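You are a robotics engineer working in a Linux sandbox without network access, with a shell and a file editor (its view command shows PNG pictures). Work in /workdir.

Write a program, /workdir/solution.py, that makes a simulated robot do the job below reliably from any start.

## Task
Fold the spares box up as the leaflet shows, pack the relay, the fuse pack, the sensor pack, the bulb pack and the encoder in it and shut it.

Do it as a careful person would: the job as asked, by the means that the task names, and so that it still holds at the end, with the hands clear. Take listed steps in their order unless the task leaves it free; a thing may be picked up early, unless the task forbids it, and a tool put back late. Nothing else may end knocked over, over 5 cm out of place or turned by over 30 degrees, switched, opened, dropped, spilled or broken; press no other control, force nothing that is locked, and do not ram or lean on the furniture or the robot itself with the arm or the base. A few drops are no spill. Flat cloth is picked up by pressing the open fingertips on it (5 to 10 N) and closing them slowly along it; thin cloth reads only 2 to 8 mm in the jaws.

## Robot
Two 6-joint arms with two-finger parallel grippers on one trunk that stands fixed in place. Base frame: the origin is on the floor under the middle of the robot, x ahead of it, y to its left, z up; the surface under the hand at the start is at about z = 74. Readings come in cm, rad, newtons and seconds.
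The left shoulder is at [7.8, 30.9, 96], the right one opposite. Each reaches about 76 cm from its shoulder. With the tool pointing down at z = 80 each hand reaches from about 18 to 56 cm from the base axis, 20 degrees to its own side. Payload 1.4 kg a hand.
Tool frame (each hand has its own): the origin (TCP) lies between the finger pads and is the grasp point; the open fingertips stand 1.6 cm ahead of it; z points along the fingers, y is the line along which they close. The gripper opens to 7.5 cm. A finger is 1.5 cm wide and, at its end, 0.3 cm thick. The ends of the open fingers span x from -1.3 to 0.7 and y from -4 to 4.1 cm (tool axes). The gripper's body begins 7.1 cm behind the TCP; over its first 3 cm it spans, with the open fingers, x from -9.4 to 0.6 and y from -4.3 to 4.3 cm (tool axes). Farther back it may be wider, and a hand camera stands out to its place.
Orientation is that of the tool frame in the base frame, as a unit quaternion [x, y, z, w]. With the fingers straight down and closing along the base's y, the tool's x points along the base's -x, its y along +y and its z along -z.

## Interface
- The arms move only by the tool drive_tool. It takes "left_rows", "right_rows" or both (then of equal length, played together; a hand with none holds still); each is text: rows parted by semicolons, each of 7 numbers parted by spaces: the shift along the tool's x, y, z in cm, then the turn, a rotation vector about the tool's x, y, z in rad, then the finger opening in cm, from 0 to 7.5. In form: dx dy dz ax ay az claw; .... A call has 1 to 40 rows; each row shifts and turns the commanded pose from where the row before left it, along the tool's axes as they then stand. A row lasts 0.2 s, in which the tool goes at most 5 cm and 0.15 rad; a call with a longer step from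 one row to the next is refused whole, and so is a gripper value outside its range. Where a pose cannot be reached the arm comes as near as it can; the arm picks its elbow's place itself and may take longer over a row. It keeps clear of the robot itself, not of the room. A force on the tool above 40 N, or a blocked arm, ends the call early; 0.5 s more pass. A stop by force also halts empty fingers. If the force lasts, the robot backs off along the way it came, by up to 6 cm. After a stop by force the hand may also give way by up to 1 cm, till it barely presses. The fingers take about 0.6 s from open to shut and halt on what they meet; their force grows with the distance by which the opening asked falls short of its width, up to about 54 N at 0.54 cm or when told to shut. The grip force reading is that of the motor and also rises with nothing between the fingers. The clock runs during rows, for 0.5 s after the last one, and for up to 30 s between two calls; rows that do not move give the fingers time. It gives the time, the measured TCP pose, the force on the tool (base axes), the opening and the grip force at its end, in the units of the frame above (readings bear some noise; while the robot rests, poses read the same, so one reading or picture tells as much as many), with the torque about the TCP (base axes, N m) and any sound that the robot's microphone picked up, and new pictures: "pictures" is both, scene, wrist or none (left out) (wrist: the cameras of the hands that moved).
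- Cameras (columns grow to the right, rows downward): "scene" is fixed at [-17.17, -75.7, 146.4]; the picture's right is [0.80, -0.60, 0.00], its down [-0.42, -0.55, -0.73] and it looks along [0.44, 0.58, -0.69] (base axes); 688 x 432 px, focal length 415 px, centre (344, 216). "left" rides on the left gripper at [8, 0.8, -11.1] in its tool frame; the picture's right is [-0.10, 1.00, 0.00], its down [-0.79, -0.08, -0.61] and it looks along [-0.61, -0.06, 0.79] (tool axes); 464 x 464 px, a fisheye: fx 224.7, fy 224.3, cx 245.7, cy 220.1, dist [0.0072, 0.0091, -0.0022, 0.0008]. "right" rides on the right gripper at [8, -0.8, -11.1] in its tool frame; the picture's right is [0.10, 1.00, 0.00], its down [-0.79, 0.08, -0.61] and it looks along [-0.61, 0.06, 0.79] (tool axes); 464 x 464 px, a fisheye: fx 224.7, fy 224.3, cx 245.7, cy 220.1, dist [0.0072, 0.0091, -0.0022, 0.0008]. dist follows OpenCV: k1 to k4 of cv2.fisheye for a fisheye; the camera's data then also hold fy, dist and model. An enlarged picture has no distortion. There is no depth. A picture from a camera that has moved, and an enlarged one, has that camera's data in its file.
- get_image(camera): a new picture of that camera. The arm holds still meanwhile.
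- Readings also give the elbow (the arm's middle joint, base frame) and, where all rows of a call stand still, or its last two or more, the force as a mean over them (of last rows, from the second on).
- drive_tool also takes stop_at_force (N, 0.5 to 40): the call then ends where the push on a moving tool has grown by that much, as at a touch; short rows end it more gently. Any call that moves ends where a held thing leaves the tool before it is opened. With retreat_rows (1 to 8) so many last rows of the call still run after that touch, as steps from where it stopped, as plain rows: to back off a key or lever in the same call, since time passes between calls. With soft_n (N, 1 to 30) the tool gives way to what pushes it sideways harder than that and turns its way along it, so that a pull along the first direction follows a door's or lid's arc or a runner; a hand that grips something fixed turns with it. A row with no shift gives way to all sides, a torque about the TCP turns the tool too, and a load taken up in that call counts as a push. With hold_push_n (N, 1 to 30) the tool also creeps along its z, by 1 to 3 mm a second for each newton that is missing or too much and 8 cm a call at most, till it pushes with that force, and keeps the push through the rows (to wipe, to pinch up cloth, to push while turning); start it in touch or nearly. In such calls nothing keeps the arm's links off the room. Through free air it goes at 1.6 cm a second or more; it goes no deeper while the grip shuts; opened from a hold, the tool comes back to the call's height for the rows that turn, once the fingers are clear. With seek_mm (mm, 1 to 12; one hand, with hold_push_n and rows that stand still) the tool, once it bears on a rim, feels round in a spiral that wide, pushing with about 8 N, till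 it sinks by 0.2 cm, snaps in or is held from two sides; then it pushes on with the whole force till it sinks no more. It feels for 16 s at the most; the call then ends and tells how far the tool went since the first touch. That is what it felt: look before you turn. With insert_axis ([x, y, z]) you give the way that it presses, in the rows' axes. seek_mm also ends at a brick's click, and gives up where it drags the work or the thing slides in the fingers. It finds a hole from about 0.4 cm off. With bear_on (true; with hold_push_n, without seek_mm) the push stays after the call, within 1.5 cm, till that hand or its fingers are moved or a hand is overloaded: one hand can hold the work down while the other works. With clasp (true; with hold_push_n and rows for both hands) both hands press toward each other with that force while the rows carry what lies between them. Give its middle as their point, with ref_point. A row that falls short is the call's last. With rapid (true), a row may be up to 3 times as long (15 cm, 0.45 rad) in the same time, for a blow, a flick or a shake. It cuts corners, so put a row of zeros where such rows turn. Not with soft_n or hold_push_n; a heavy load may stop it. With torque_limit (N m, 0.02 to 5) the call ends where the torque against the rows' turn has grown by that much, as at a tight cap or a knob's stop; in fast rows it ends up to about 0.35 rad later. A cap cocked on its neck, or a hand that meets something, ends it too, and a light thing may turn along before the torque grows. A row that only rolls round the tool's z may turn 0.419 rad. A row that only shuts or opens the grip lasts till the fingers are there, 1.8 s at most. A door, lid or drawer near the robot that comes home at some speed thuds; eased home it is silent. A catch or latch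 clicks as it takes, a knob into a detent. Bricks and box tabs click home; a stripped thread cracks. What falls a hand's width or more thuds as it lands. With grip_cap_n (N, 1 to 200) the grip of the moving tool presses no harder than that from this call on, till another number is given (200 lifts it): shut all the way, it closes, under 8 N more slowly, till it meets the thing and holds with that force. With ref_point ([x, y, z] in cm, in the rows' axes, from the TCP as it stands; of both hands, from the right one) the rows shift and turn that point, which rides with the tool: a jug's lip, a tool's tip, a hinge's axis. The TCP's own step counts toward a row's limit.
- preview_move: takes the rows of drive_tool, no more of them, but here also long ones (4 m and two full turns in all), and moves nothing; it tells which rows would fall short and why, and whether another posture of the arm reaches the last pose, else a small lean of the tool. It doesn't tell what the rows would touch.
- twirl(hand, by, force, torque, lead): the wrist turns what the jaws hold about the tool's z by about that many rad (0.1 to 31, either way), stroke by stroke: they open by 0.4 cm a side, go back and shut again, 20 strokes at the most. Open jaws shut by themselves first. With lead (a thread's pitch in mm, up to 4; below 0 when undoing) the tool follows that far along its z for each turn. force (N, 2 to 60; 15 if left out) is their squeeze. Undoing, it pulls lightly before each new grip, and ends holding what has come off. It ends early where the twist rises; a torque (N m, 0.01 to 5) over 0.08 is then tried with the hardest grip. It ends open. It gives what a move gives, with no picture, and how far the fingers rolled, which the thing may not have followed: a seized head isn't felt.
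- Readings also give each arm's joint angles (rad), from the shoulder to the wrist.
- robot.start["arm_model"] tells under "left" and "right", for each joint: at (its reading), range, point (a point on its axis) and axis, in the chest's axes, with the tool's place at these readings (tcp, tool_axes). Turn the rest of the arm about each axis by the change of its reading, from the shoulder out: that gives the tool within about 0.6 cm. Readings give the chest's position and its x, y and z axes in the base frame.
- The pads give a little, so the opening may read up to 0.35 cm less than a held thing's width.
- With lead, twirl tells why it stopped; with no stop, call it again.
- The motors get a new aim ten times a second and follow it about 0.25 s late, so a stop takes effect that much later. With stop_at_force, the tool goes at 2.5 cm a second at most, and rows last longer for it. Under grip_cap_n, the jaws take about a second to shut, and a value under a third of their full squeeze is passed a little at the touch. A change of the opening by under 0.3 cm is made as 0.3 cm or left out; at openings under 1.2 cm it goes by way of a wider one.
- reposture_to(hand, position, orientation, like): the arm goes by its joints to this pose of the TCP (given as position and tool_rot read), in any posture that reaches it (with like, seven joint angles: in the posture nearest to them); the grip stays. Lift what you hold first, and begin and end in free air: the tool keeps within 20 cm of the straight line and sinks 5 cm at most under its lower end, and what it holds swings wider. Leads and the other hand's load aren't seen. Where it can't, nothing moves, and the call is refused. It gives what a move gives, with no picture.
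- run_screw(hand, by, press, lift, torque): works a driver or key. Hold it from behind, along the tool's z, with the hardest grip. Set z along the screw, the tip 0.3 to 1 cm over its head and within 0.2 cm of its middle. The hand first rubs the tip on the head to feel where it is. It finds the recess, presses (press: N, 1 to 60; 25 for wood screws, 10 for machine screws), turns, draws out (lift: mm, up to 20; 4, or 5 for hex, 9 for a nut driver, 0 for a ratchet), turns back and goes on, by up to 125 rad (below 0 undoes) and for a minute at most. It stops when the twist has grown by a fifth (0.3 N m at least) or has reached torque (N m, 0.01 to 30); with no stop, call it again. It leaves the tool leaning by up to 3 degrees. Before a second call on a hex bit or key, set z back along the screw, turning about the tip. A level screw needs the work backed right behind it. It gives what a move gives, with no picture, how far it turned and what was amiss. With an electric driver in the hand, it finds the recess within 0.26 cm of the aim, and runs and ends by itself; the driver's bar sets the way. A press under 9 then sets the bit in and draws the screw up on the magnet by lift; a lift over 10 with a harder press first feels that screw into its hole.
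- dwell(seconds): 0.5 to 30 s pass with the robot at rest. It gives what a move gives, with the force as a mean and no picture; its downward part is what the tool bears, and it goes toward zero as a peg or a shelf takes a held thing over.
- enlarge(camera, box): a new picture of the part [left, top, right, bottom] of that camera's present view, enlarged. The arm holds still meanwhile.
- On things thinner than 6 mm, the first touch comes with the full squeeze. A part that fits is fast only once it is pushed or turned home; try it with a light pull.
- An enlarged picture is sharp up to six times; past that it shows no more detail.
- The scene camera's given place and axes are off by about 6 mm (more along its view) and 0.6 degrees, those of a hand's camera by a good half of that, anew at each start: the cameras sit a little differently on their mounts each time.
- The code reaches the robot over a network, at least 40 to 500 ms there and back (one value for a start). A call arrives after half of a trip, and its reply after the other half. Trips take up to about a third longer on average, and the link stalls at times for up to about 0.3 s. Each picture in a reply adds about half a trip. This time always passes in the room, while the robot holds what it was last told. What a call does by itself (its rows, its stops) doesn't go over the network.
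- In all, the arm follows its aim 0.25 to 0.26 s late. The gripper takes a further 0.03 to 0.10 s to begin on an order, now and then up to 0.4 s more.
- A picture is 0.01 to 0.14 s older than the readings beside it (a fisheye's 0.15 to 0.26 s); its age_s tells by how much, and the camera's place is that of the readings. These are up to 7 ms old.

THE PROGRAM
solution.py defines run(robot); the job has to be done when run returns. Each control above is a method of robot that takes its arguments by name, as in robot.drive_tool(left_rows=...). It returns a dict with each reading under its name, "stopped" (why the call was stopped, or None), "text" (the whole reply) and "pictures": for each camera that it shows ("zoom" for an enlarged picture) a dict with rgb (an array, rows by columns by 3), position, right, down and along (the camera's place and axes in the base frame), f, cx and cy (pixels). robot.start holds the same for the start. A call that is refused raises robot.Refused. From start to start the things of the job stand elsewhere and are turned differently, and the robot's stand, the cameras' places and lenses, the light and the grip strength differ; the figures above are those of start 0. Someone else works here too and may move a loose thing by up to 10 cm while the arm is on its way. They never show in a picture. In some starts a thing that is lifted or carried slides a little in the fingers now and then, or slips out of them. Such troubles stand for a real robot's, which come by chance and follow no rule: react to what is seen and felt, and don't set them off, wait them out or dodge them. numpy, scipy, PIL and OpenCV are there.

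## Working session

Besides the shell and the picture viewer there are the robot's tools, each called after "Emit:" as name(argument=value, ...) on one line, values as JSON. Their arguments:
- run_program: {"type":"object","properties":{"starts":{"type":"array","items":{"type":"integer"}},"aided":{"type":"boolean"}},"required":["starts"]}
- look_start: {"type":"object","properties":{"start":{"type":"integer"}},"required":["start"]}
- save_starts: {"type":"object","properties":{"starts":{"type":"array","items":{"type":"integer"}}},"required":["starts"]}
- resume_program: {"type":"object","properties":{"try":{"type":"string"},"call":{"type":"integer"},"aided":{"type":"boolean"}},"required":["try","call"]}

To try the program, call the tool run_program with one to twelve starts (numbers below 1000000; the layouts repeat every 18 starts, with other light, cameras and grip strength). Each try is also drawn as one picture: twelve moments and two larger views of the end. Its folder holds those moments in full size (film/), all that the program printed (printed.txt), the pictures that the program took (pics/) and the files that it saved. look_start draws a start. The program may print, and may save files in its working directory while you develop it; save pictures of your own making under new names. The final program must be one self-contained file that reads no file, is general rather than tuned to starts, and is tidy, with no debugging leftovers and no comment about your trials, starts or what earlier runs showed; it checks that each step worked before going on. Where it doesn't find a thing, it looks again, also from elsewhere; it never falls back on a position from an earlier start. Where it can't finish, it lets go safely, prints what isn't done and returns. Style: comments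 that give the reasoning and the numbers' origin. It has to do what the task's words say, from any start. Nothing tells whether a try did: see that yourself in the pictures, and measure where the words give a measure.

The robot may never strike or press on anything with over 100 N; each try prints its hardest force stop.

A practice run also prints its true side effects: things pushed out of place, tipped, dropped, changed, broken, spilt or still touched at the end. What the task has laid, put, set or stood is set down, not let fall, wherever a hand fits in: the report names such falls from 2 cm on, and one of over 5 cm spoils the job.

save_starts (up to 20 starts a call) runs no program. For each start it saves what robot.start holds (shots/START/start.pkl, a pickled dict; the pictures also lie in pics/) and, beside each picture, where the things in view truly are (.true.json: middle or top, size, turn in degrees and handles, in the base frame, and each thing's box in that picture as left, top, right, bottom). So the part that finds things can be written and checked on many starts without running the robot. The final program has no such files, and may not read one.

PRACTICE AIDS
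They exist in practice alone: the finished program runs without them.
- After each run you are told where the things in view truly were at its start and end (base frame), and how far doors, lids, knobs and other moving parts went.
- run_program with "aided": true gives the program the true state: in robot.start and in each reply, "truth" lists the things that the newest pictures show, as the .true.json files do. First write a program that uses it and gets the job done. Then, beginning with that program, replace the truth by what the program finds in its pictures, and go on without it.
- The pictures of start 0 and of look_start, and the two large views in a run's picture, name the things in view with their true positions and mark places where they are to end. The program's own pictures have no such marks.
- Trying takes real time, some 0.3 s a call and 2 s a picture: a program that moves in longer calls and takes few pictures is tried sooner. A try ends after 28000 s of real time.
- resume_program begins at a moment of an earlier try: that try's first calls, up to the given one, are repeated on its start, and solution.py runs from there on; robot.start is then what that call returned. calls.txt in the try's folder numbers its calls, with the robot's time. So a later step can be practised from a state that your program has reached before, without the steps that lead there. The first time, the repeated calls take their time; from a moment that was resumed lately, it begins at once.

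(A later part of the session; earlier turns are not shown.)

Emit:
run_program(starts=[32,24,15,13,31,40,48,63], aided=true)

```text
start 32: the program ran to its end; ended at 1196 s after 523 calls; force stops 2, the hardest at 40 N; side effects: none; picture: runs/058_start32/film.png
truly, at the start (base frame, cm): spares box middle [30.5, -26.2, 74.1], turned -179.0 degrees; relay middle [23.4, 3.8, 75.1], turned 63.0 degrees; spares box inside top [30.5, -26.3, 74.3], turned -179.0 degrees; fuse pack middle [39.7, -3.5, 74.9], turned 27.0 degrees; sensor pack middle [41.5, 4.8, 75.1], turned -90.0 degrees; bulb pack middle [47.6, -4.7, 75.0], turned 79.0 degrees; encoder middle [56.5, -11.5, 75.2], turned -170.0 degrees; processor fan middle [30.1, 16.0, 74.7], turned -90.0 degrees; processor middle [41.1, 13.2, 76.0], turned -90.0 degrees; spares box inner wall middle [30.1, -10.2, 74.1], turned to 0.0 degrees (shut 90.0, open 0.0); spares box front wall middle [30.2, -15.6, 74.1], turned to -0.0 degrees (shut 90.0, open 0.0); spares box wall top middle [30.2, -12.9, 74.1], turned to -0.0 degrees (shut 90.0, open 0.0); coin cell middle [47.1, 13.2, 76.0], turned -90.0 degrees; spares box right front ear middle [18.2, -15.7, 74.1], turned to -0.0 degrees (shut 90.0, open 0.0); red memory module middle [40.4, 24.2, 76.4], turned -90.0 degrees; heat sink middle [30.1, 27.0, 75.5], turned -90.0 degrees
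truly, at the end (base frame, cm): spares box middle [33.0, -21.8, 74.2], turned 151.0 degrees; relay middle [23.4, 3.8, 75.1], turned 63.0 degrees; spares box inside top [32.9, -22.0, 74.3], turned 151.0 degrees; fuse pack middle [51.1, 4.4, 74.9], turned -135.0 degrees; sensor pack middle [32.8, 10.0, 75.1], turned -91.0 degrees; bulb pack middle [27.0, -55.4, 75.0], turned -88.0 degrees; encoder middle [56.5, -11.5, 75.2], turned -170.0 degrees; spares box lid flap middle [18.2, -48.2, 74.2], turned to 0.1 degrees (shut 90.0, open 0.0); spares box left lid wing middle [32.4, -45.5, 74.2], turned to 0.6 degrees (shut 90.0, open 0.0); spares box lid middle [22.9, -39.9, 74.1], turned to 0.2 degrees (shut 90.0, open 0.0); test plate middle [41.6, 47.5, 75.5], turned -90.0 degrees; heat sink middle [30.1, 27.0, 75.5], turned -90.0 degrees; red memory module middle [40.4, 24.2, 76.4], turned -90.0 degrees; spares box right lid wing middle [13.1, -34.7, 74.2], turned to 0.2 degrees (shut 90.0, open 0.0); spares box left back ear middle [35.4, -31.8, 76.5], turned to 97.2 degrees (shut 90.0, open 0.0); red memory module middle [44.4, 24.2, 76.4], turned -90.0 degrees
truly, parts that move: spares box inner wall turns from 90 (shut) to 0 (open) degrees: 0 at the start, -0.1 to 106.5 on the way, 95.6 at the end; spares box front wall turns from 90 (shut) to 0 (open) degrees: -0 at the start, -0.2 to 90.6 on the way, 89.4 at the end; spares box wall top turns from 90 (shut) to 0 (open) degrees: -0 at the start, -0 to 98.4 on the way, 83.5 at the end; spares box right front ear turns from 90 (shut) to 0 (open) degrees: -0 at the start, -3.5 to 151.8 on the way, 89.6 at the end; spares box right side turns from 90 (shut) to 0 (open) degrees: -0 at the start, -0 to 136.2 on the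 way, 88.8 at the end; spares box left front ear turns from 90 (shut) to 0 (open) degrees: -0 at the start, -19 to 147.2 on the way, 89.6 at the end; spares box left side turns from 90 (shut) to 0 (open) degrees: 0 at the start, 0 to 142.9 on the way, 90.5 at the end; spares box back wall turns from 90 (shut) to 0 (open) degrees: -0 at the start, -2.4 to 0.2 on the way, -0.2 at the end
ALL DONE 2

start 24: the program ran to its end; ended at 974 s after 377 calls; force stops 0; side effects: none; picture: runs/058_start24/film.png
truly, at the start (base frame, cm): spares box middle [41.3, -9.2, 74.1], turned -175.0 degrees; relay middle [25.2, 11.2, 75.1], turned -124.0 degrees; spares box inside top [41.3, -9.4, 74.3], turned -175.0 degrees; fuse pack middle [32.4, 21.8, 74.9], turned -107.0 degrees; sensor pack middle [41.8, 17.6, 75.1], turned -118.0 degrees; bulb pack middle [64.5, 19.7, 75.0], turned 35.0 degrees; encoder middle [33.7, 14.4, 75.2], turned -2.0 degrees; spares box right side middle [29.3, -10.2, 74.1], turned to 0.0 degrees (shut 90.0, open 0.0); spares box right front ear middle [28.4, 0.5, 74.1], turned to -0.0 degrees (shut 90.0, open 0.0); spares box right back ear middle [30.2, -20.7, 74.1], turned to 0.0 degrees (shut 90.0, open 0.0); processor fan middle [30.1, 31.0, 74.7], turned -90.0 degrees; processor middle [41.1, 28.2, 76.0], turned -90.0 degrees; spares box inner wall middle [40.0, 6.7, 74.1], turned to 0.0 degrees (shut 90.0, open 0.0); spares box front wall middle [40.4, 1.3, 74.1], turned to -0.0 degrees (shut 90.0, open 0.0); spares box wall top middle [40.2, 4.1, 74.1], turned to -0.0 degrees (shut 90.0, open 0.0); spares box back wall middle [42.2, -19.8, 74.1], turned to -0.0 degrees (shut 90.0, open 0.0)
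truly, at the end (base frame, cm): spares box middle [34.3, -10.4, 74.2], turned 160.0 degrees; relay middle [26.1, 23.9, 75.1], turned 136.0 degrees; spares box inside top [34.3, -10.5, 74.3], turned 160.0 degrees; fuse pack middle [32.4, 21.8, 74.9], turned -107.0 degrees; sensor pack middle [41.8, 17.6, 75.1], turned -118.0 degrees; bulb pack middle [64.5, 19.7, 75.0], turned 35.0 degrees; encoder middle [33.7, 14.4, 75.2], turned -2.0 degrees; heat sink middle [30.1, 42.0, 75.5], turned -90.0 degrees; red memory module middle [40.4, 39.2, 76.4], turned -90.0 degrees; red memory module middle [44.4, 39.2, 76.4], turned -90.0 degrees; spares box lid flap middle [24.2, -38.9, 74.2], turned to 0.0 degrees (shut 90.0, open 0.0); yellow power module middle [48.4, 39.2, 76.6], turned 0.0 degrees; processor middle [41.1, 28.2, 76.0], turned -90.0 degrees; blue graphics card middle [52.4, 39.2, 77.7], turned 180.0 degrees; parts holder middle [46.6, 36.0, 75.3], turned -90.0 degrees; coin cell middle [47.1, 28.2, 76.0], turned -90.0 degrees
truly, parts that move: spares box right side turns from 90 (shut) to 0 (open) degrees: 0 at the start, 0 to 139.7 on the way, 88.9 at the end; spares box right front ear turns from 90 (shut) to 0 (open) degrees: -0 at the start, -10.7 to 151.9 on the way, 89.6 at the end; spares box right back ear turns from 90 (shut) to 0 (open) degrees: 0 at the start, -10.7 to 158.7 on the way, 92.3 at the end; spares box inner wall turns from 90 (shut) to 0 (open) degrees: 0 at the start, -0.1 to 107.1 on the way, 95.2 at the end; spares box front wall turns from 90 (shut) to 0 (open) degrees: -0 at the start, -0.2 to 90.6 on the way, 89.4 at the end; spares box wall top turns from 90 (shut) to 0 (open) degrees: -0 at the start, -0.1 to 98.6 on the way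, 83.9 at the end; spares box back wall turns from 90 (shut) to 0 (open) degrees: -0 at the start, -0.9 to 0.3 on the way, 0 at the end; spares box left back ear turns from 90 (shut) to 0 (open) degrees: 0 at the start, -8.2 to 149.2 on the way, 87.9 at the end
ALL DONE 2

start 15: the program ran to its end; ended at 1218 s after 472 calls; force stops 1, the hardest at 40 N; side effects: none; picture: runs/058_start15/film.png
truly, at the start (base frame, cm): spares box middle [30.9, -26.5, 74.1], turned 154.0 degrees; relay middle [18.0, -9.4, 75.1], turned -74.0 degrees; spares box inside top [30.8, -26.7, 74.3], turned 154.0 degrees; fuse pack middle [32.8, -2.8, 74.9], turned -31.0 degrees; sensor pack middle [42.1, 0.5, 75.1], turned 68.0 degrees; bulb pack middle [20.8, 6.1, 75.0], turned -78.0 degrees; encoder middle [32.0, 4.5, 75.2], turned -89.0 degrees; spares box right front ear middle [24.8, -11.6, 74.1], turned to -0.0 degrees (shut 90.0, open 0.0); processor middle [36.1, 13.2, 76.0], turned -90.0 degrees; processor fan middle [25.1, 16.0, 74.7], turned -90.0 degrees; spares box front wall middle [35.5, -17.0, 74.1], turned to -0.0 degrees (shut 90.0, open 0.0); spares box right side middle [20.0, -21.2, 74.1], turned to 0.0 degrees (shut 90.0, open 0.0); spares box wall top middle [36.7, -14.6, 74.1], turned to -0.0 degrees (shut 90.0, open 0.0); spares box inner wall middle [37.9, -12.2, 74.1], turned to -0.0 degrees (shut 90.0, open 0.0); spares box back wall middle [26.2, -36.0, 74.1], turned to -0.0 degrees (shut 90.0, open 0.0); spares box left side middle [41.7, -31.9, 74.1], turned to 0.0 degrees (shut 90.0, open 0.0)
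truly, at the end (base frame, cm): spares box middle [33.3, -14.2, 74.2], turned 148.0 degrees; relay middle [34.5, -56.1, 75.1], turned 119.0 degrees; spares box inside top [33.2, -14.4, 74.3], turned 148.0 degrees; fuse pack middle [53.8, -50.1, 74.9], turned -133.0 degrees; sensor pack middle [44.3, -56.0, 75.1], turned -133.0 degrees; bulb pack middle [20.8, 6.1, 75.0], turned -78.0 degrees; encoder middle [53.9, -39.9, 75.2], turned -150.0 degrees; spares box lid flap middle [17.1, -39.8, 74.2], turned to 0.0 degrees (shut 90.0, open 0.0); test plate middle [36.6, 47.5, 75.5], turned -90.0 degrees; spares box left lid wing middle [31.4, -37.8, 74.2], turned to 0.1 degrees (shut 90.0, open 0.0); spares box lid middle [22.3, -31.6, 74.1], turned to 0.0 degrees (shut 90.0, open 0.0); heat sink middle [25.1, 27.0, 75.5], turned -90.0 degrees; red memory module middle [35.4, 24.2, 76.4], turned -90.0 degrees; red memory module middle [39.4, 24.2, 76.4], turned -90.0 degrees; spares box left back ear middle [37.8, -26.4, 77.7], turned to 88.3 degrees (shut 90.0, open 0.0); yellow power module middle [43.4, 24.2, 76.6], turned 0.0 degrees
truly, parts that move: spares box right front ear turns from 90 (shut) to 0 (open) degrees: -0 at the start, -6.6 to 167.1 on the way, 85.6 at the end; spares box front wall turns from 90 (shut) to 0 (open) degrees: -0 at the start, -0.2 to 0.6 on the way, -0 at the end; spares box right side turns from 90 (shut) to 0 (open) degrees: 0 at the start, 0 to 137.7 on the way, 82 at the end; spares box wall top turns from 90 (shut) to 0 (open) degrees: -0 at the start, -0 to 45.5 on the way, 21.8 at the end; spares box inner wall turns from 90 (shut) to 0 (open) degrees: -0 at the start, -1.4 to 13.5 on the way, 1.1 at the end; spares box back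 wall turns from 90 (shut) to 0 (open) degrees: -0 at the start, -0.4 to 0.1 on the way, -0 at the end; spares box left side turns from 90 (shut) to 0 (open) degrees: 0 at the start, 0 to 143.6 on the way, 30.7 at the end; spares box left front ear turns from 90 (shut) to 0 (open) degrees: -0 at the start, -21 to 132.1 on the way, 77.3 at the end
FAILED Failed("the hands can't get to the box")

start 13: the program ran to its end; ended at 1791 s after 720 calls; force stops 1, the hardest at 40 N; side effects: none; picture: runs/058_start13/film.png
truly, at the start (base frame, cm): spares box middle [49.1, -21.6, 74.1], turned 160.0 degrees; relay middle [38.6, 15.0, 75.1], turned 178.0 degrees; spares box inside top [49.0, -21.8, 74.3], turned 160.0 degrees; fuse pack middle [35.0, 2.1, 74.9], turned -111.0 degrees; sensor pack middle [51.5, 8.0, 75.1], turned 10.0 degrees; bulb pack middle [67.1, -4.0, 75.0], turned 165.0 degrees; encoder middle [61.8, 8.0, 75.2], turned -76.0 degrees; spares box right side middle [37.7, -17.6, 74.1], turned to 0.0 degrees (shut 90.0, open 0.0); spares box right front ear middle [41.3, -7.5, 74.1], turned to -0.0 degrees (shut 90.0, open 0.0); spares box right back ear middle [34.2, -27.5, 74.1], turned to 0.0 degrees (shut 90.0, open 0.0); test plate middle [51.6, 52.5, 75.5], turned -90.0 degrees; heat sink middle [40.1, 32.0, 75.5], turned -90.0 degrees; spares box front wall middle [52.6, -11.7, 74.1], turned to -0.0 degrees (shut 90.0, open 0.0); spares box back wall middle [45.5, -31.6, 74.1], turned to -0.0 degrees (shut 90.0, open 0.0); spares box wall top middle [53.6, -9.1, 74.1], turned to -0.0 degrees (shut 90.0, open 0.0); spares box inner wall middle [54.5, -6.6, 74.1], turned to 0.0 degrees (shut 90.0, open 0.0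)
truly, at the end (base frame, cm): spares box middle [41.0, -10.0, 74.1], turned -156.0 degrees; relay middle [38.6, 15.0, 75.1], turned 178.0 degrees; spares box inside top [41.1, -10.1, 74.3], turned -156.0 degrees; sensor pack middle [51.5, 8.0, 75.1], turned 10.0 degrees; bulb pack middle [67.1, -4.0, 75.0], turned 165.0 degrees; encoder middle [61.8, 8.0, 75.2], turned -76.0 degrees; heat sink middle [40.1, 32.0, 75.5], turned -90.0 degrees; red memory module middle [50.4, 29.2, 76.4], turned -90.0 degrees; test plate middle [51.6, 52.5, 75.5], turned -90.0 degrees; processor fan middle [40.1, 21.0, 74.7], turned -90.0 degrees; spares box right lid wing middle [39.3, -33.6, 74.2], turned to 0.8 degrees (shut 90.0, open 0.0); red memory module middle [54.4, 29.2, 76.4], turned -90.0 degrees; yellow power module middle [58.4, 29.2, 76.6], turned 0.0 degrees; processor middle [51.1, 18.2, 76.0], turned -90.0 degrees; parts holder middle [56.6, 26.0, 75.3], turned -90.0 degrees; spares box right back ear middle [37.4, -20.1, 77.0], turned to 90.3 degrees (shut 90.0, open 0.0)
truly, parts that move: spares box right side turns from 90 (shut) to 0 (open) degrees: 0 at the start, 0 to 134.8 on the way, 80.5 at the end; spares box right front ear turns from 90 (shut) to 0 (open) degrees: -0 at the start, -1.1 to 152.5 on the way, 91.2 at the end; spares box right back ear turns from 90 (shut) to 0 (open) degrees: 0 at the start, -1.1 to 154.1 on the way, 90.3 at the end; spares box front wall turns from 90 (shut) to 0 (open) degrees: -0 at the start, -0.2 to 90.6 on the way, 52 at the end; spares box back wall turns from 90 (shut) to 0 (open) degrees: -0 at the start, -0.9 to 4.2 on the way, 0.1 at the end; spares box wall top turns from 90 (shut) to 0 (open) degrees: -0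 at the start, -6.2 to 60.8 on the way, 32.5 at the end; spares box inner wall turns from 90 (shut) to 0 (open) degrees: 0 at the start, 0 to 125.5 on the way, 71.8 at the end; spares box right lid wing turns from 90 (shut) to 0 (open) degrees: 0 at the start, 0 to 0.9 on the way, 0.8 at the end
FAILED Failed('the front wall springs open')

start 31: the program ran to its end; ended at 1610 s after 784 calls; force stops 1, the hardest at 40 N; side effects: none; picture: runs/058_start31/film.png
truly, at the start (base frame, cm): spares box middle [49.1, -21.6, 74.1], turned 160.0 degrees; relay middle [38.6, 15.0, 75.1], turned 178.0 degrees; spares box inside top [49.0, -21.8, 74.3], turned 160.0 degrees; fuse pack middle [35.0, 2.1, 74.9], turned -111.0 degrees; sensor pack middle [51.5, 8.0, 75.1], turned 10.0 degrees; bulb pack middle [67.1, -4.0, 75.0], turned 165.0 degrees; encoder middle [61.8, 8.0, 75.2], turned -76.0 degrees; spares box right side middle [37.7, -17.6, 74.1], turned to 0.0 degrees (shut 90.0, open 0.0); spares box right front ear middle [41.3, -7.5, 74.1], turned to -0.0 degrees (shut 90.0, open 0.0); spares box right back ear middle [34.2, -27.5, 74.1], turned to 0.0 degrees (shut 90.0, open 0.0); spares box front wall middle [52.6, -11.7, 74.1], turned to -0.0 degrees (shut 90.0, open 0.0); spares box back wall middle [45.5, -31.6, 74.1], turned to -0.0 degrees (shut 90.0, open 0.0); spares box wall top middle [53.6, -9.1, 74.1], turned to -0.0 degrees (shut 90.0, open 0.0); heat sink middle [40.1, 32.0, 75.5], turned -90.0 degrees; spares box inner wall middle [54.5, -6.6, 74.1], turned to 0.0 degrees (shut 90.0, open 0.0); spares box right lid wing middle [31.7, -37.6, 74.1], turned to 0.0 degrees (shut 90.0, open 0.0)
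truly, at the end (base frame, cm): spares box middle [37.8, -13.6, 74.1], turned -146.0 degrees; relay middle [38.6, 15.0, 75.1], turned 178.0 degrees; spares box inside top [37.8, -13.7, 74.3], turned -146.0 degrees; fuse pack middle [32.2, 22.2, 74.9], turned -1.0 degrees; sensor pack middle [51.5, 8.0, 75.1], turned 10.0 degrees; bulb pack middle [67.1, -4.0, 75.0], turned 165.0 degrees; encoder middle [61.8, 8.0, 75.2], turned -76.0 degrees; heat sink middle [40.1, 32.0, 75.5], turned -90.0 degrees; red memory module middle [50.4, 29.2, 76.4], turned -90.0 degrees; spares box right lid wing middle [40.3, -37.1, 74.2], turned to 0.4 degrees (shut 90.0, open 0.0); processor fan middle [40.1, 21.0, 74.7], turned -90.0 degrees; test plate middle [51.6, 52.5, 75.5], turned -90.0 degrees; red memory module middle [54.4, 29.2, 76.4], turned -90.0 degrees; spares box right back ear middle [36.0, -24.2, 76.9], turned to 89.6 degrees (shut 90.0, open 0.0); yellow power module middle [58.4, 29.2, 76.6], turned 0.0 degrees; spares box right side middle [29.4, -19.2, 76.5], turned to 81.7 degrees (shut 90.0, open 0.0)
truly, parts that move: spares box right side turns from 90 (shut) to 0 (open) degrees: 0 at the start, 0 to 134.9 on the way, 81.7 at the end; spares box right front ear turns from 90 (shut) to 0 (open) degrees: -0 at the start, -1.3 to 165 on the way, 117.7 at the end; spares box right back ear turns from 90 (shut) to 0 (open) degrees: 0 at the start, -1.2 to 154 on the way, 89.6 at the end; spares box front wall turns from 90 (shut) to 0 (open) degrees: -0 at the start, -0.3 to 91 on the way, 11.2 at the end; spares box back wall turns from 90 (shut) to 0 (open) degrees: -0 at the start, -1.2 to 2.1 on the way, 0.1 at the end; spares box wall top turns from 90 (shut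) to 0 (open) degrees: -0 at the start, -0 to 154.7 on the way, 154.7 at the end; spares box inner wall turns from 90 (shut) to 0 (open) degrees: 0 at the start, -8.8 to 25.5 on the way, 23 at the end; spares box right lid wing turns from 90 (shut) to 0 (open) degrees: 0 at the start, 0 to 0.4 on the way, 0.4 at the end
FAILED Failed('the front wall is not between the fingers')

start 40: the program ran to its end; ended at 1354 s after 597 calls; force stops 0; side effects: none; picture: runs/058_start40/film.png
truly, at the start (base frame, cm): spares box middle [48.2, -28.6, 74.1], turned 163.0 degrees; relay middle [28.7, -5.5, 75.1], turned -143.0 degrees; spares box inside top [48.2, -28.7, 74.3], turned 163.0 degrees; fuse pack middle [43.2, 1.3, 74.9], turned -2.0 degrees; sensor pack middle [51.6, -0.4, 75.1], turned -1.0 degrees; bulb pack middle [60.1, -6.6, 75.0], turned -58.0 degrees; encoder middle [33.5, 5.2, 75.2], turned -160.0 degrees; spares box right side middle [36.7, -25.1, 74.1], turned to 0.0 degrees (shut 90.0, open 0.0); test plate middle [46.6, 47.5, 75.5], turned -90.0 degrees; spares box right front ear middle [39.8, -14.8, 74.1], turned to -0.0 degrees (shut 90.0, open 0.0); spares box right back ear middle [33.7, -35.2, 74.1], turned to 0.0 degrees (shut 90.0, open 0.0); heat sink middle [35.1, 27.0, 75.5], turned -90.0 degrees; red memory module middle [45.4, 24.2, 76.4], turned -90.0 degrees; red memory module middle [49.4, 24.2, 76.4], turned -90.0 degrees; spares box front wall middle [51.3, -18.4, 74.1], turned to -0.0 degrees (shut 90.0, open 0.0); spares box back wall middle [45.2, -38.7, 74.1], turned to -0.0 degrees (shut 90.0, open 0.0)
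truly, at the end (base frame, cm): spares box middle [30.9, -16.0, 74.2], turned 140.0 degrees; relay middle [51.7, -24.6, 75.1], turned 87.0 degrees; spares box inside top [30.8, -16.1, 74.3], turned 140.0 degrees; fuse pack middle [61.3, -22.8, 74.9], turned -3.0 degrees; sensor pack middle [51.6, -0.4, 75.1], turned -1.0 degrees; bulb pack middle [60.1, -6.6, 75.0], turned -58.0 degrees; encoder middle [54.3, -14.6, 75.2], turned 155.0 degrees; heat sink middle [35.1, 27.0, 75.5], turned -90.0 degrees; spares box left lid wing middle [26.1, -39.1, 74.2], turned to 0.9 degrees (shut 90.0, open 0.0); test plate middle [46.6, 47.5, 75.5], turned -90.0 degrees; spares box lid flap middle [11.7, -39.3, 74.1], turned to 0.0 degrees (shut 90.0, open 0.0); red memory module middle [45.4, 24.2, 76.4], turned -90.0 degrees; spares box lid middle [17.8, -31.9, 74.2], turned to -0.2 degrees (shut 90.0, open 0.0); red memory module middle [49.4, 24.2, 76.4], turned -90.0 degrees; spares box left back ear middle [31.4, -26.3, 76.5], turned to 93.6 degrees (shut 90.0, open 0.0); processor fan middle [35.1, 16.0, 74.7], turned -90.0 degrees
truly, parts that move: spares box right side turns from 90 (shut) to 0 (open) degrees: 0 at the start, 0 to 139.8 on the way, 88.7 at the end; spares box right front ear turns from 90 (shut) to 0 (open) degrees: -0 at the start, -11 to 152.7 on the way, 89.6 at the end; spares box right back ear turns from 90 (shut) to 0 (open) degrees: 0 at the start, -11 to 150.1 on the way, 88.3 at the end; spares box front wall turns from 90 (shut) to 0 (open) degrees: -0 at the start, -0.2 to 90.3 on the way, 89.5 at the end; spares box back wall turns from 90 (shut) to 0 (open) degrees: -0 at the start, -1.1 to 0.9 on the way, 0.1 at the end; spares box wall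 top turns from 90 (shut) to 0 (open) degrees: -0 at the start, -0 to 108.6 on the way, 80.1 at the end; spares box right lid wing turns from 90 (shut) to 0 (open) degrees: 0 at the start, 0 to 0.2 on the way, 0.2 at the end; spares box inner wall turns from 90 (shut) to 0 (open) degrees: 0 at the start, -7.5 to 112 on the way, 98.9 at the end
ALL DONE 2

start 48: the program ran to its end; ended at 877 s after 383 calls; force stops 1, the hardest at 40 N; side effects: none; picture: runs/058_start48/film.png
truly, at the start (base frame, cm): spares box middle [45.9, -13.4, 74.1], turned -152.0 degrees; relay middle [31.7, 14.6, 75.1], turned 59.0 degrees; spares box inside top [45.9, -13.5, 74.3], turned -152.0 degrees; fuse pack middle [55.7, 9.4, 74.9], turned 108.0 degrees; sensor pack middle [39.2, 16.7, 75.1], turned -53.0 degrees; bulb pack middle [48.6, 12.1, 75.0], turned 65.0 degrees; encoder middle [64.6, 7.3, 75.2], turned 46.0 degrees; spares box right front ear middle [30.2, -9.5, 74.1], turned to -0.0 degrees (shut 90.0, open 0.0); processor fan middle [40.1, 26.0, 74.7], turned -90.0 degrees; spares box inner wall middle [38.4, 0.8, 74.1], turned to 0.0 degrees (shut 90.0, open 0.0); spares box wall top middle [39.6, -1.6, 74.1], turned to -0.0 degrees (shut 90.0, open 0.0); spares box front wall middle [40.9, -4.0, 74.1], turned to -0.0 degrees (shut 90.0, open 0.0); spares box right side middle [35.2, -19.0, 74.1], turned to 0.0 degrees (shut 90.0, open 0.0); processor middle [51.1, 23.2, 76.0], turned -90.0 degrees; heat sink middle [40.1, 37.0, 75.5], turned -90.0 degrees; red memory module middle [50.4, 34.2, 76.4], turned -90.0 degrees
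truly, at the end (base frame, cm): spares box middle [38.2, -14.6, 74.1], turned -146.0 degrees; relay middle [31.7, 14.6, 75.1], turned 59.0 degrees; spares box inside top [38.3, -14.7, 74.3], turned -146.0 degrees; fuse pack middle [55.7, 9.4, 74.9], turned 108.0 degrees; sensor pack middle [39.2, 16.7, 75.1], turned -53.0 degrees; bulb pack middle [48.6, 12.1, 75.0], turned 65.0 degrees; encoder middle [64.6, 7.3, 75.2], turned 46.0 degrees; heat sink middle [40.1, 37.0, 75.5], turned -90.0 degrees; processor fan middle [40.1, 26.0, 74.7], turned -90.0 degrees; red memory module middle [50.4, 34.2, 76.4], turned -90.0 degrees; red memory module middle [54.4, 34.2, 76.4], turned -90.0 degrees; spares box right lid wing middle [40.6, -38.1, 74.2], turned to 0.2 degrees (shut 90.0, open 0.0); test plate middle [51.6, 57.5, 75.5], turned -90.0 degrees; processor middle [51.1, 23.2, 76.0], turned -90.0 degrees; yellow power module middle [58.4, 34.2, 76.6], turned 0.0 degrees; spares box right back ear middle [36.7, -24.9, 76.6], turned to 91.0 degrees (shut 90.0, open 0.0)
truly, parts that move: spares box right front ear turns from 90 (shut) to 0 (open) degrees: -0 at the start, -7.6 to 150.9 on the way, 89.6 at the end; spares box inner wall turns from 90 (shut) to 0 (open) degrees: 0 at the start, -9.5 to 108.9 on the way, 97.1 at the end; spares box wall top turns from 90 (shut) to 0 (open) degrees: -0 at the start, -0 to 94.5 on the way, 82 at the end; spares box front wall turns from 90 (shut) to 0 (open) degrees: -0 at the start, -0.2 to 90.6 on the way, 89.4 at the end; spares box right side turns from 90 (shut) to 0 (open) degrees: 0 at the start, 0 to 138.2 on the way, 89.1 at the end; spares box right back ear turns from 90 (shut) to 0 (open) degrees: 0 at the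 start, -7.6 to 155.5 on the way, 91 at the end; spares box right lid wing turns from 90 (shut) to 0 (open) degrees: 0 at the start, 0 to 0.2 on the way, 0.2 at the end; spares box back wall turns from 90 (shut) to 0 (open) degrees: -0 at the start, -1 to 0.6 on the way, 0.1 at the end
ALL DONE 2

start 63: the program ran to its end; ended at 887 s after 358 calls; force stops 0; side effects: none; picture: runs/058_start63/film.png
truly, at the start (base frame, cm): spares box middle [45.8, -9.4, 74.1], turned 157.0 degrees; relay middle [65.9, 4.5, 75.1], turned -47.0 degrees; spares box inside top [45.7, -9.6, 74.3], turned 157.0 degrees; fuse pack middle [39.6, 20.5, 74.9], turned 161.0 degrees; sensor pack middle [52.5, 16.9, 75.1], turned -106.0 degrees; bulb pack middle [61.1, 20.3, 75.0], turned -158.0 degrees; encoder middle [76.1, 13.2, 75.2], turned -155.0 degrees; heat sink middle [40.1, 42.0, 75.5], turned -90.0 degrees; spares box right back ear middle [30.6, -14.4, 74.1], turned to 0.0 degrees (shut 90.0, open 0.0); spares box right side middle [34.6, -4.7, 74.1], turned to 0.0 degrees (shut 90.0, open 0.0); spares box right lid wing middle [27.4, -24.4, 74.1], turned to 0.0 degrees (shut 90.0, open 0.0); processor fan middle [40.1, 31.0, 74.7], turned -90.0 degrees; spares box back wall middle [41.6, -19.2, 74.1], turned to -0.0 degrees (shut 90.0, open 0.0); spares box right front ear middle [38.8, 5.2, 74.1], turned to -0.0 degrees (shut 90.0, open 0.0); red memory module middle [50.4, 39.2, 76.4], turned -90.0 degrees; spares box lid middle [37.7, -28.4, 74.1], turned to 0.0 degrees (shut 90.0, open 0.0)
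truly, at the end (base frame, cm): spares box middle [39.6, -6.5, 74.2], turned -179.0 degrees; relay middle [65.9, 4.5, 75.1], turned -47.0 degrees; spares box inside top [39.6, -6.7, 74.3], turned -179.0 degrees; fuse pack middle [39.6, 20.5, 74.9], turned 161.0 degrees; sensor pack middle [52.5, 16.9, 75.1], turned -106.0 degrees; bulb pack middle [61.1, 20.3, 75.0], turned -158.0 degrees; encoder middle [76.1, 13.2, 75.2], turned -155.0 degrees; spares box lid flap middle [39.9, -36.8, 74.2], turned to 0.0 degrees (shut 90.0, open 0.0); spares box right lid wing middle [28.7, -27.6, 74.2], turned to 0.0 degrees (shut 90.0, open 0.0); spares box lid middle [39.8, -27.2, 74.1], turned to 0.1 degrees (shut 90.0, open 0.0); parts holder middle [56.6, 36.0, 75.3], turned -90.0 degrees; test plate middle [51.6, 62.5, 75.5], turned -90.0 degrees
truly, parts that move: spares box right back ear turns from 90 (shut) to 0 (open) degrees: 0 at the start, -1.6 to 144.6 on the way, 85.2 at the end; spares box right side turns from 90 (shut) to 0 (open) degrees: 0 at the start, 0 to 135.1 on the way, 88.8 at the end; spares box right lid wing turns from 90 (shut) to 0 (open) degrees: 0 at the start, 0 to 0 on the way, 0 at the end; spares box back wall turns from 90 (shut) to 0 (open) degrees: -0 at the start, -0.5 to 0.8 on the way, 0.1 at the end; spares box right front ear turns from 90 (shut) to 0 (open) degrees: -0 at the start, -1.7 to 153 on the way, 89.6 at the end; spares box lid turns from 90 (shut) to 0 (open) degrees: 0 at the start, -1 to 0.4 on the way, 0.1 at the end; spares box lid flap turns from 90 (shut) to 0 (open) degrees: 0 at the start, 0 to 0 on the way, 0 at the end; spares box left lid wing turns from 90 (shut) to 0 (open) degrees: 0 at the start, 0 to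 0.6 on the way, 0.5 at the end
ALL DONE 2
```

```bash
cd /workdir; cat > /tmp/lg.sh <<'E'
awk '/===== raising the front/,/===== folding the lid/' /workdir/runs/$1/log.txt | grep -vE "^ +\[[0-9]+\] (The|the|time)" | sed -E 's/true \([^)]*\)//; s/(Rbe|Lbe)=[^ ]* ?//g; s/cpu.*//; s/np.int64//' | cut -c1-${2:-170}
E
chmod +x /tmp/lg.sh; /tmp/lg.sh 058_start13 | head -120
```

```text
===== raising the front wall and locking it over the ears
  plan: here None there 3.6 ('Fold', 'top', 1, 49, 'right', 1, -15)
draw ('Hold', 'right side', 'right', 3, -1, 0, 0.0, 2.2, (0), 0) [ 42.5 -20. ] -152
  look[267 757s] r ok d [-0.09  0.03 -0.02] 0.2 at [ 36.3 -17.2] -145  Rside=75/74 Rfe=93/92 Lside=77/74 Lfe=87/86 
  look[276 772s] r ok d [-0.05  0.21 -0.  ] 0.1 at [ 42.8 -20.3] -152  Rside=80/80 Rfe=93/92 Lside=78/74 Lfe=87/86 
('Fold', 'top', 1, 49, 'right', 1, -15) None cost 2.7
  look[278 778s] r ok d [-0.07 -0.1  -0.1 ] 0.3 at [ 42.8 -20.1] -152  Rside=81/80 Rfe=92/92 Lside=78/74 Lfe=87/86 
   [283] STOP stopped in row 2 (right hand): the force on the tool passed its limit at 40 N (the readings are from after the stop); the commanded pose is now the measured
     edge 6.90: in [-1.17  0.79 -0.3 ] out [ 5.63  0.83 -0.53] tilt -1.9 op 6.81 g8 F [ 1  0 28]
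     bent: in [-1.2   0.38 -0.12] out [2.39 0.37 3.97] tilt 48.7 op 5.44 g12 F [ 2 -3 25]
  look[290 818s] r ok d [0.31 0.25 0.02] 0.6 at [ 42.7 -20.5] -151  top=15/9 inner=28/31 Rside=81/80 Rfe=91/92 Lside=78/74 Lfe=87/86 
  plan: here None there 3.3 ('Hoist', 2, 'left', 1, 0)
draw ('Hold', 'right side', 'right', 3, -1, 0, 0.0, 2.2, (0), 0) [ 39.5 -15. ] -166
  look[293 832s] r ok d [0.02 0.07 0.11] -0.2 at [ 42.7 -20.6] -151  top=15/9 inner=28/31? Rside=81/80 Rfe=92/92 Lside=77/74 Lfe=87/86 
  look[303 849s] r ok d [ 0.15  0.12 -0.01] -0.1 at [ 39.2 -15.1] -166  top=15/9 inner=28/31? Rside=81/80 Rfe=92/92 Lside=77/74 Lfe=87/86 
('Hoist', 2, 'left', 1, 0) ('Hold', 'right side', 'right', 0, -1, -24, 18.0, 2.2, (0), 11) cost 2.5
  look[307 857s] r ok d [-0.05  0.24 -0.03] -0.0 at [ 39.3 -15.3] -166  top=15/9 inner=28/31 Rside=81/80 Rfe=91/92 Lside=77/74? Lfe=86/86 
  look[312 866s] l ok d [ 0.48 -0.48 -0.02] -0.2 at [ 38.7 -15. ] -166  top=14/9 inner=28/31 Rside=81/91 Rfe=91/92 Lside=78/74? Lfe=86/86 
     gripped: in [7.03 0.05 1.92] out [7.18 0.05 1.76] tilt -47.5 op 0.22 g52 F [0 3 3]
    goal 36 at 24 lag 1.2 off [-0.03 -0.35 -1.21] fw 1.4 op 0.2 g52
    goal 60 at 57 lag 0.4 off [ 0.04 -0.28 -0.24] fw 1.9 op 0.2 g52
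    goal 90 at 87 lag 0.4 off [ 0.05 -0.37  0.25] fw 2.3 op 0.2 g52
    goal 90 at 90 lag 0.2 off [ 0.06 -0.17  0.29] fw 2.5 op 0.2 g52
     swung: in [0.05 0.1  8.18] out [0.27 0.1  8.17] tilt -2.0 op 0.22 g52 F [-4  7  1]
  look[327 905s] r ok d [0.17 0.33 0.06] -0.1 at [ 38.6 -15.3] -167  front=41/41 top=16/9 inner=18/22 Rside=82/80 Rfe=91/92 Lside=77/74 Lfe=87/86 
('Roll', 2, -42, 'left', 1, -15) ('Hold', 'right side', 'right', 3, 1, -36, 18.0, 2.2, (0), 11) cost 4.6
straighten ('Hold', 'left side', 'right', 3, 1, 0, 0.0, 2.2, (0), 0)
  look[329 911s] r ok d [-0.16  0.01 -0.06] -0.2 at [ 38.7 -15.3] -167  front=41/41 top=16/9 inner=18/22 Rside=83/80? Rfe=91/92 Lside=77/74 Lfe=86/86 
('Roll', 0, -50, 'left', 1, -15) ('Hold', 'right side', 'right', 3, 1, -36, 18.0, 2.2, (0), 11) cost 4.6
  look[338 934s] r ok d [-0.03  0.09 -0.09] 0.1 at [ 38.8 -15.4] -167  front=41/41 top=16/9 inner=18/22 Rside=82/80 Rfe=91/92 Lside=82/84? Lfe=86/86 
  look[344 943s] l ok d [0.15 0.4  0.04] -0.7 at [ 38.7 -15.8] -167  front=40/41 top=16/9 inner=18/22 Rside=86/90 Rfe=91/92 Lside=85/84? Lfe=86/86 
     swayed: in [0.44 0.18 1.99] out [0.66 0.18 1.95] tilt -10.2 op 0.22 g52 F [ 3  3 12]
     under: in [5.24 0.53 6.51] out [7.8  0.42 3.3 ] tilt -51.9 op 4.11 g0 F [-2  3  4]
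     up: in [0.54 0.31 9.16] out [4.76 0.1  3.72] tilt -52.7 op 6.88 g0 F [-3  4  2]
     righted: in [-0.05  0.16  2.02] out [0.17 0.17 2.02] tilt -0.5 op 0.22 g52 F [-3  2 15]
     up: in [-1.66  0.41  8.72] out [1.73 0.28 4.71] tilt -50.1 op 5.25 g0 F [-2  5  2]
    goal 55 at 40 lag 0.6 off [0.43 0.32 0.91] fw 0.7 op 4.3 g1
    goal 61 at 46 lag 0.6 off [0.29 0.21 0.8 ] fw 1.4 op 3.9 g1
    goal 68 at 52 lag 0.5 off [0.33 0.2  0.63] fw 2.0 op 3.6 g0
    goal 74 at 58 lag 0.5 off [0.36 0.18 0.61] fw 2.7 op 3.6 g0
    goal 80 at 77 lag -0.0 off [ 0.26 -0.24 -0.05] fw 2.7 op 3.3 g3
    goal 98 at 98 lag -0.1 off [ 0.23 -0.17 -0.05] fw 2.6 op 3.1 g3
    goal 119 at 119 lag -0.6 off [ 0.15 -0.58 -0.41] fw 1.8 op 2.8 g2
    goal 140 at 140 lag -0.3 off [-0.32 -0.25 -0.2 ] fw 1.4 op 2.9 g4
    goal 162 at 159 lag 0.1 off [-0.13  0.04  0.16] fw 1.5 op 2.1 g19
     squeeze -8 1.6 0 200: in [-1.21 -0.09  2.71] out [-0.16 -0.1   2.55] tilt -8.5 op 1.07 g46 F [ 4 -4  5]
     squeeze 0 1.6 0 200: in [-0.98 -0.12  2.59] out [-0.13 -0.13  2.58] tilt -1.3 op 0.85 g35 F [-6 10  2]
     squeeze 0 0.5 20 10: in [-0.89  0.18  2.14] out [-0.04  0.18  2.13] tilt -0.9 op 0.85 g34 F [-2  5 24]
     squeeze 0 0.5 20 6: in [-0.89  0.18  2.14] out [-0.04  0.18  2.13] tilt -0.9 op 0.85 g35 F [-2  4 26]
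     squeeze 0 0.5 14 40: in [-0.88  0.04  2.21] out [-0.03  0.04  2.2 ] tilt -0.8 op 0.85 g39 F [-2  6 19]
     squeeze 8 0.5 14 40: in [-0.91  0.08  2.13] out [0.02 0.1  2.23] tilt 6.4 op 0.93 g45 F [-5 12 18]
     squeeze 0 0.8 0 20: in [-1.04 -0.12  2.41] out [-0.15 -0.12  2.41] tilt -0.4 op 0.89 g17 F [ 3 -2  7]
  look[376 1006s] l ok d [ 0.25 -0.47  0.13] 0.6 at [ 38.4 -15.4] -167  front=59/52 top=6/33 inner=9/71 Rside=84/80 Rfe=91/90 Lside=84/83 Lfe=86/87 
   FAILED the front wall springs open
  look[378 1011s] l ok d [-0.08  0.43 -0.02] -0.1 at [ 38.6 -15.8] -167  front=49/52 top=50/33 inner=43/71 Rside=83/80 Rfe=91/90 Lside=84/83 Lfe=86/87 
('Roll', 2, -50, 'left', -1, 0) ('Hold', 'left side', 'right', 3, -1, 36, 18.0, 2.2, (0), 11) cost 5.3
('Roll', 2, -50, 'left', -1, 0) ('Hold', 'left side', 'right', 3, -1, 36, 18.0, 2.2, (0), 11) cost 5.3
  look[381 1026s] r ok d [-0.42  0.03  0.09] -0.5 at [ 39.  -15.7] -167  front=49/52 top=50/33 inner=43/71 Rside=83/80 Rfe=91/90 Lside=84/83 Lfe=86/87 
  look[387 1036s] l ok d [-0.53 -0.37 -0.22] 0.0 at [ 39.4 -15.3] -167  front=49/52 top=50/33 inner=43/71 Rside=84/80 Rfe=91/90 Lside=85/90 Lfe=86/88 
     swayed: in [ 0.37 -0.33  2.08] out [ 0.54 -0.32  2.05] tilt -11.2 op 0.18 g52 F [-10  -1  17]
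     under: in [-2.6  -0.48  8.48] out [ 2.11 -0.57  2.63] tilt -51.1 op 7.51 g0 F [-2  3  2]
     up: in [-4.34 -0.47  9.66] out [ 0.28 -0.61  3.74] tilt -52.1 op 7.51 g0 F [-4  7  0]
     righted: in [-0.14 -0.34  2.14] out [ 0.04 -0.34  2.14] tilt -1.0 op 0.18 g52 F [ 5 -1 19]
     up: in [-2.78 -0.16  4.37] out [ 0.28 -0.09  2.21] tilt -35.2 op 3.74 g1 F [0 3 4]
    goal 114 at 114 lag -1.1 off [-0.01 -0.07 -1.12] fw -1.3 op 2.9 g1
    goal 135 at 135 lag -0.1 off [-0.04  0.23 -0.39] fw -1.4 op 2.9 g1
    goal 156 at 150 lag 0.4 off [-0.02  0.35  0.08] fw -1.0 op 2.3 g4
   [400] STOP stopped in row 1 (left hand): the held thing left the tool; the commanded pose is now the measured one ([-6.2, 13.2, 6.3], [4.1, -1.4, 18.6]) [0.7, -0.5, 0.
    goal 162 at 156 lag 0.3 off [-0.01  0.25  0.13] fw -0.7 op 1.9 g3
     squeeze -8 1.6 0 200: in [-1.27 -0.28  2.27] out [-0.24 -0.27  2.12] tilt -7.8 op 1.04 g52 F [ 1 -2  4]
     squeeze 0 1.6 0 200: in [-1.16 -0.14  2.25] out [-0.35 -0.14  2.23] tilt -1.2 op 0.81 g41 F [-5  8  3]
     squeeze 0 0.5 20 10: in [-1.1   0.29 -0.12] out [-0.17  0.29 -0.12] tilt -0.0 op 0.93 g11 F [ 1  1 19]
     squeeze 0 0.5 20 6: in [-1.07  0.31 -0.42] out [-0.14  0.31 -0.42] tilt 0.0 op 0.93 g6 F [ 0  3 18]
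     squeeze 0 0.5 14 40: in [-1.11  0.27 -0.27] out [-0.26  0.26 -0.28] tilt -0.2 op 0.85 g52 F [ 2 -1 14]
     squeeze 8 0.5 14 40: in [-1.82  0.45 -0.28] out [-0.83  0.47 -0.19] tilt 5.2 op 1.00 g52 F [-9 16 13]
     squeeze 0 0.8 0 20: in [-1.76 -0.04  0.01] out [-0.84 -0.03 -0.  ] tilt -0.8 op 0.93 g17 F [ 1 -6 -1]
     squeeze 0 1.6 8 200: in [-1.64  0.08  0.09] out [-0.79  0.09  0.08] tilt -1.1 op 0.85 g50 F [-3  4  4]
     squeeze 9 1.6 8 200: in [-2.    0.41  0.37] out [-1.04  0.43  0.47] tilt 5.9 op 0.96 g52 F [-8 15  6]
     squeeze 18 1.6 8 200: in [-3.16  0.24  0.9 ] out [-2.18  0.29  1.07] tilt 9.9 op 1.00 g52 F [-4  7 10]
   [418] left hand out of reach, approached as far as the arm can: row 3 (row 3: the arm would meet the other arm; short by 0.5 cm and 0.0 rad)
  look[425 1119s] l ok d [-0.61  2.84  0.09] -0.3 at [ 40.6 -17.9] -168  front=49/50 top=18/23 inner=70/72 back=-0/3? Rside=83/80 Rfe=91/85 Lside=84/83 Lfe=86/86 
   FAILED the front wall springs open
  look[427 1124s] l ok d [0.15 0.07 0.09] -0.3 at [ 40.5 -18. ] -168  front=46/50 top=47/23 inner=47/72 back=-0/3? Rside=82/80 Rfe=91/85 Lside=84/83 Lfe=86/86 
('Roll', 2, -42, 'left', 1, -30) ('Hold', 'left side', 'right', 3, 1, 12, 18.0, 2.2, (0), 11) cost 6.2
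straighten ('Hold', 'right side', 'right', 0, 1, 0, 0.0, 2.2, (0), 0)
  look[430 1139s] r ok d [ 0.08 -0.11 -0.1 ] 0.1 at [ 40.4 -17.9] -168  front=47/50 top=48/23 inner=48/72 Rside=82/80 Rfe=91/85 Lside=86/83 Lfe=85/86 
('Roll', 2, -42, 'left', 1, -30) ('Hold', 'left side', 'right', 3, 1, 12, 18.0, 2.2, (0), 11) cost 6.2
  look[440 1162s] r ok d [ 0.2  -0.1   0.03] -0.1 at [ 40.2 -17.9] -168  front=47/50 top=48/23 inner=48/72 Rside=85/80 Rfe=90/91 Lside=85/83 Lfe=86/86 Lwing=0/1? 
  look[445 1171s] l ok d [ 0.15  0.06 -0.05] 0.0 at [ 40.1 -17.9] -168  front=48/50 top=48/23 inner=48/72 Rside=80/80 Rfe=90/91 Lside=85/90 Lfe=86/87 Lwing=0/1? 
     swayed: in [ 0.34 -0.09  1.2 ] out [ 0.55 -0.09  1.16] tilt -11.0 op 0.22 g52 F [-6  0 17]
     under: in [-2.61  0.14  6.99] out [2.96 0.14 2.01] tilt -41.8 op 7.47 g0 F [-2  5  2]
     up: in [-4.57 -0.04  8.67] out [ 0.88 -0.05  3.55] tilt -43.2 op 7.47 g0 F [-2  6 -1]
     righted: in [-0.16 -0.08  1.2 ] out [ 0.06 -0.08  1.2 ] tilt -0.5 op 0.22 g52 F [ 6  0 18]
     up: in [-2.04  0.7   4.36] out [1.53 0.76 2.12] tilt -31.7 op 4.22 g25 F [0 4 7]
    goal 116 at 116 lag -0.8 off [ 0.73 -0.24 -0.74] fw -0.9 op 4.1 g49
    goal 138 at 135 lag 0.5 off [0.72 0.42 0.23] fw -0.4 op 4.3 g52
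    goal 156 at 135 lag 2.2 off [0.6  1.74 1.45] fw 2.3 op 4.3 g52
    goal 156 at 135 lag 1.9 off [0.3  1.52 1.27] fw 4.5 op 4.4 g52
    goal 156 at 135 lag 1.7 off [0.36 1.38 1.13] fw 6.6 op 4.4 g52
    goal 156 at 135 lag 1.6 off [0.38 1.31 1.03] fw 8.6 op 4.4 g52
    goal 156 at 138 lag 1.4 off [0.23 1.18 0.9 ] fw 10.3 op 4.4 g52
    goal 159 at 138 lag 1.5 off [0.17 1.19 0.99] fw 12.0 op 4.4 g52
   [463] STOP stopped in row 1 (left hand): the arm was blocked; the commanded pose is now the measured one ([-7.0, 5.5, 9.7], [3.9, -1.8, 16.4]) [1.1, -1.9, 0.6] [0.4, -
   FAILED the left hand was stopped at the front
   [467] left hand out of reach, approached as far as the arm can: row 8 (row 8: the arm would meet the other arm; short by 1.3 cm and 0.0 rad)
  look[475 1225s] r ok d [0.13 0.9  0.09] -0.1 at [ 40.1 -18.9] -168  front=49/52 top=38/5 inner=40/72 Rside=82/80 Rfe=91/92 Lside=85/84 Lfe=86/86 Lwing=0/1? 
  plan: here 8.8 there 4.9 ('Roll', -2, -50, 'left', -1, 15)
draw ('Hold', 'right side', 'right', 3, -1, 0, 0.0, 2.2, (0), 0) [ 38.  -12.5] -145
  look[477 1239s] r ok d [0.01 0.05 0.01] 0.4 at [ 40.1 -18.9] -168  front=49/52 top=38/5 inner=40/72 Rside=81/80 Rfe=91/92 Lside=85/84? Lfe=86/86 Lwing=0/1? 
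  look[487 1255s] r ok d [0.13 0.09 0.01] -0.3 at [ 38.1 -12.6] -145  front=49/52 top=38/5 inner=40/72 Rside=81/80 Rfe=92/92 Lside=86/83? Lfe=86/86 Lwing=0/1? 
('Roll', -2, -50, 'left', -1, 15) ('Hold', 'right side', 'right', 3, -1, 0, 18.0, 2.2, (0), 11) cost 3.8
straighten ('Hold', 'right side', 'right', 3, -1, 0, 0.0, 2.2, (0), 0)
('Roll', -2, -50, 'left', -1, 15) ('Hold', 'right side', 'right', 3, -1, 0, 18.0, 2.2, (0), 11) cost 3.8
  look[495 1272s] r ok d [0.84 0.24 0.04] 0.7 at [ 37.5 -13.3] -144  front=48/52 top=38/5 inner=40/72 Rside=86/80 Rfe=91/92 Lside=84/83 Lfe=87/86 Lwing=0/1? 
  look[500 1281s] l ok d [ 0.34 -0.19 -0.09] -0.4 at [ 37.1 -13.3] -145  front=49/51 top=38/5 inner=40/72 Rside=86/91 Rfe=91/92 Lside=87/83? Lfe=87/86 Lwing=0/1? 
     swayed: in [0.72 0.25 1.75] out [0.94 0.25 1.72] tilt -9.9 op 0.22 g52 F [ 3 -1 18]
     under: in [1.3  0.15 8.76] out [4.07 0.04 4.75] tilt -55.1 op 4.88 g0 F [0 3 2]
     up: in [-2.25 -0.04  9.18] out [ 0.18 -0.13  5.65] tilt -55.2 op 4.29 g0 F [-2  5  4]
     righted: in [0.12 0.32 1.82] out [0.34 0.32 1.82] tilt 0.0 op 0.22 g52 F [-2 -3 18]
     up: in [-4.42  0.01  7.91] out [-1.38 -0.03  4.88] tilt -44.8 op 4.29 g0 F [-2  4  6]
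```

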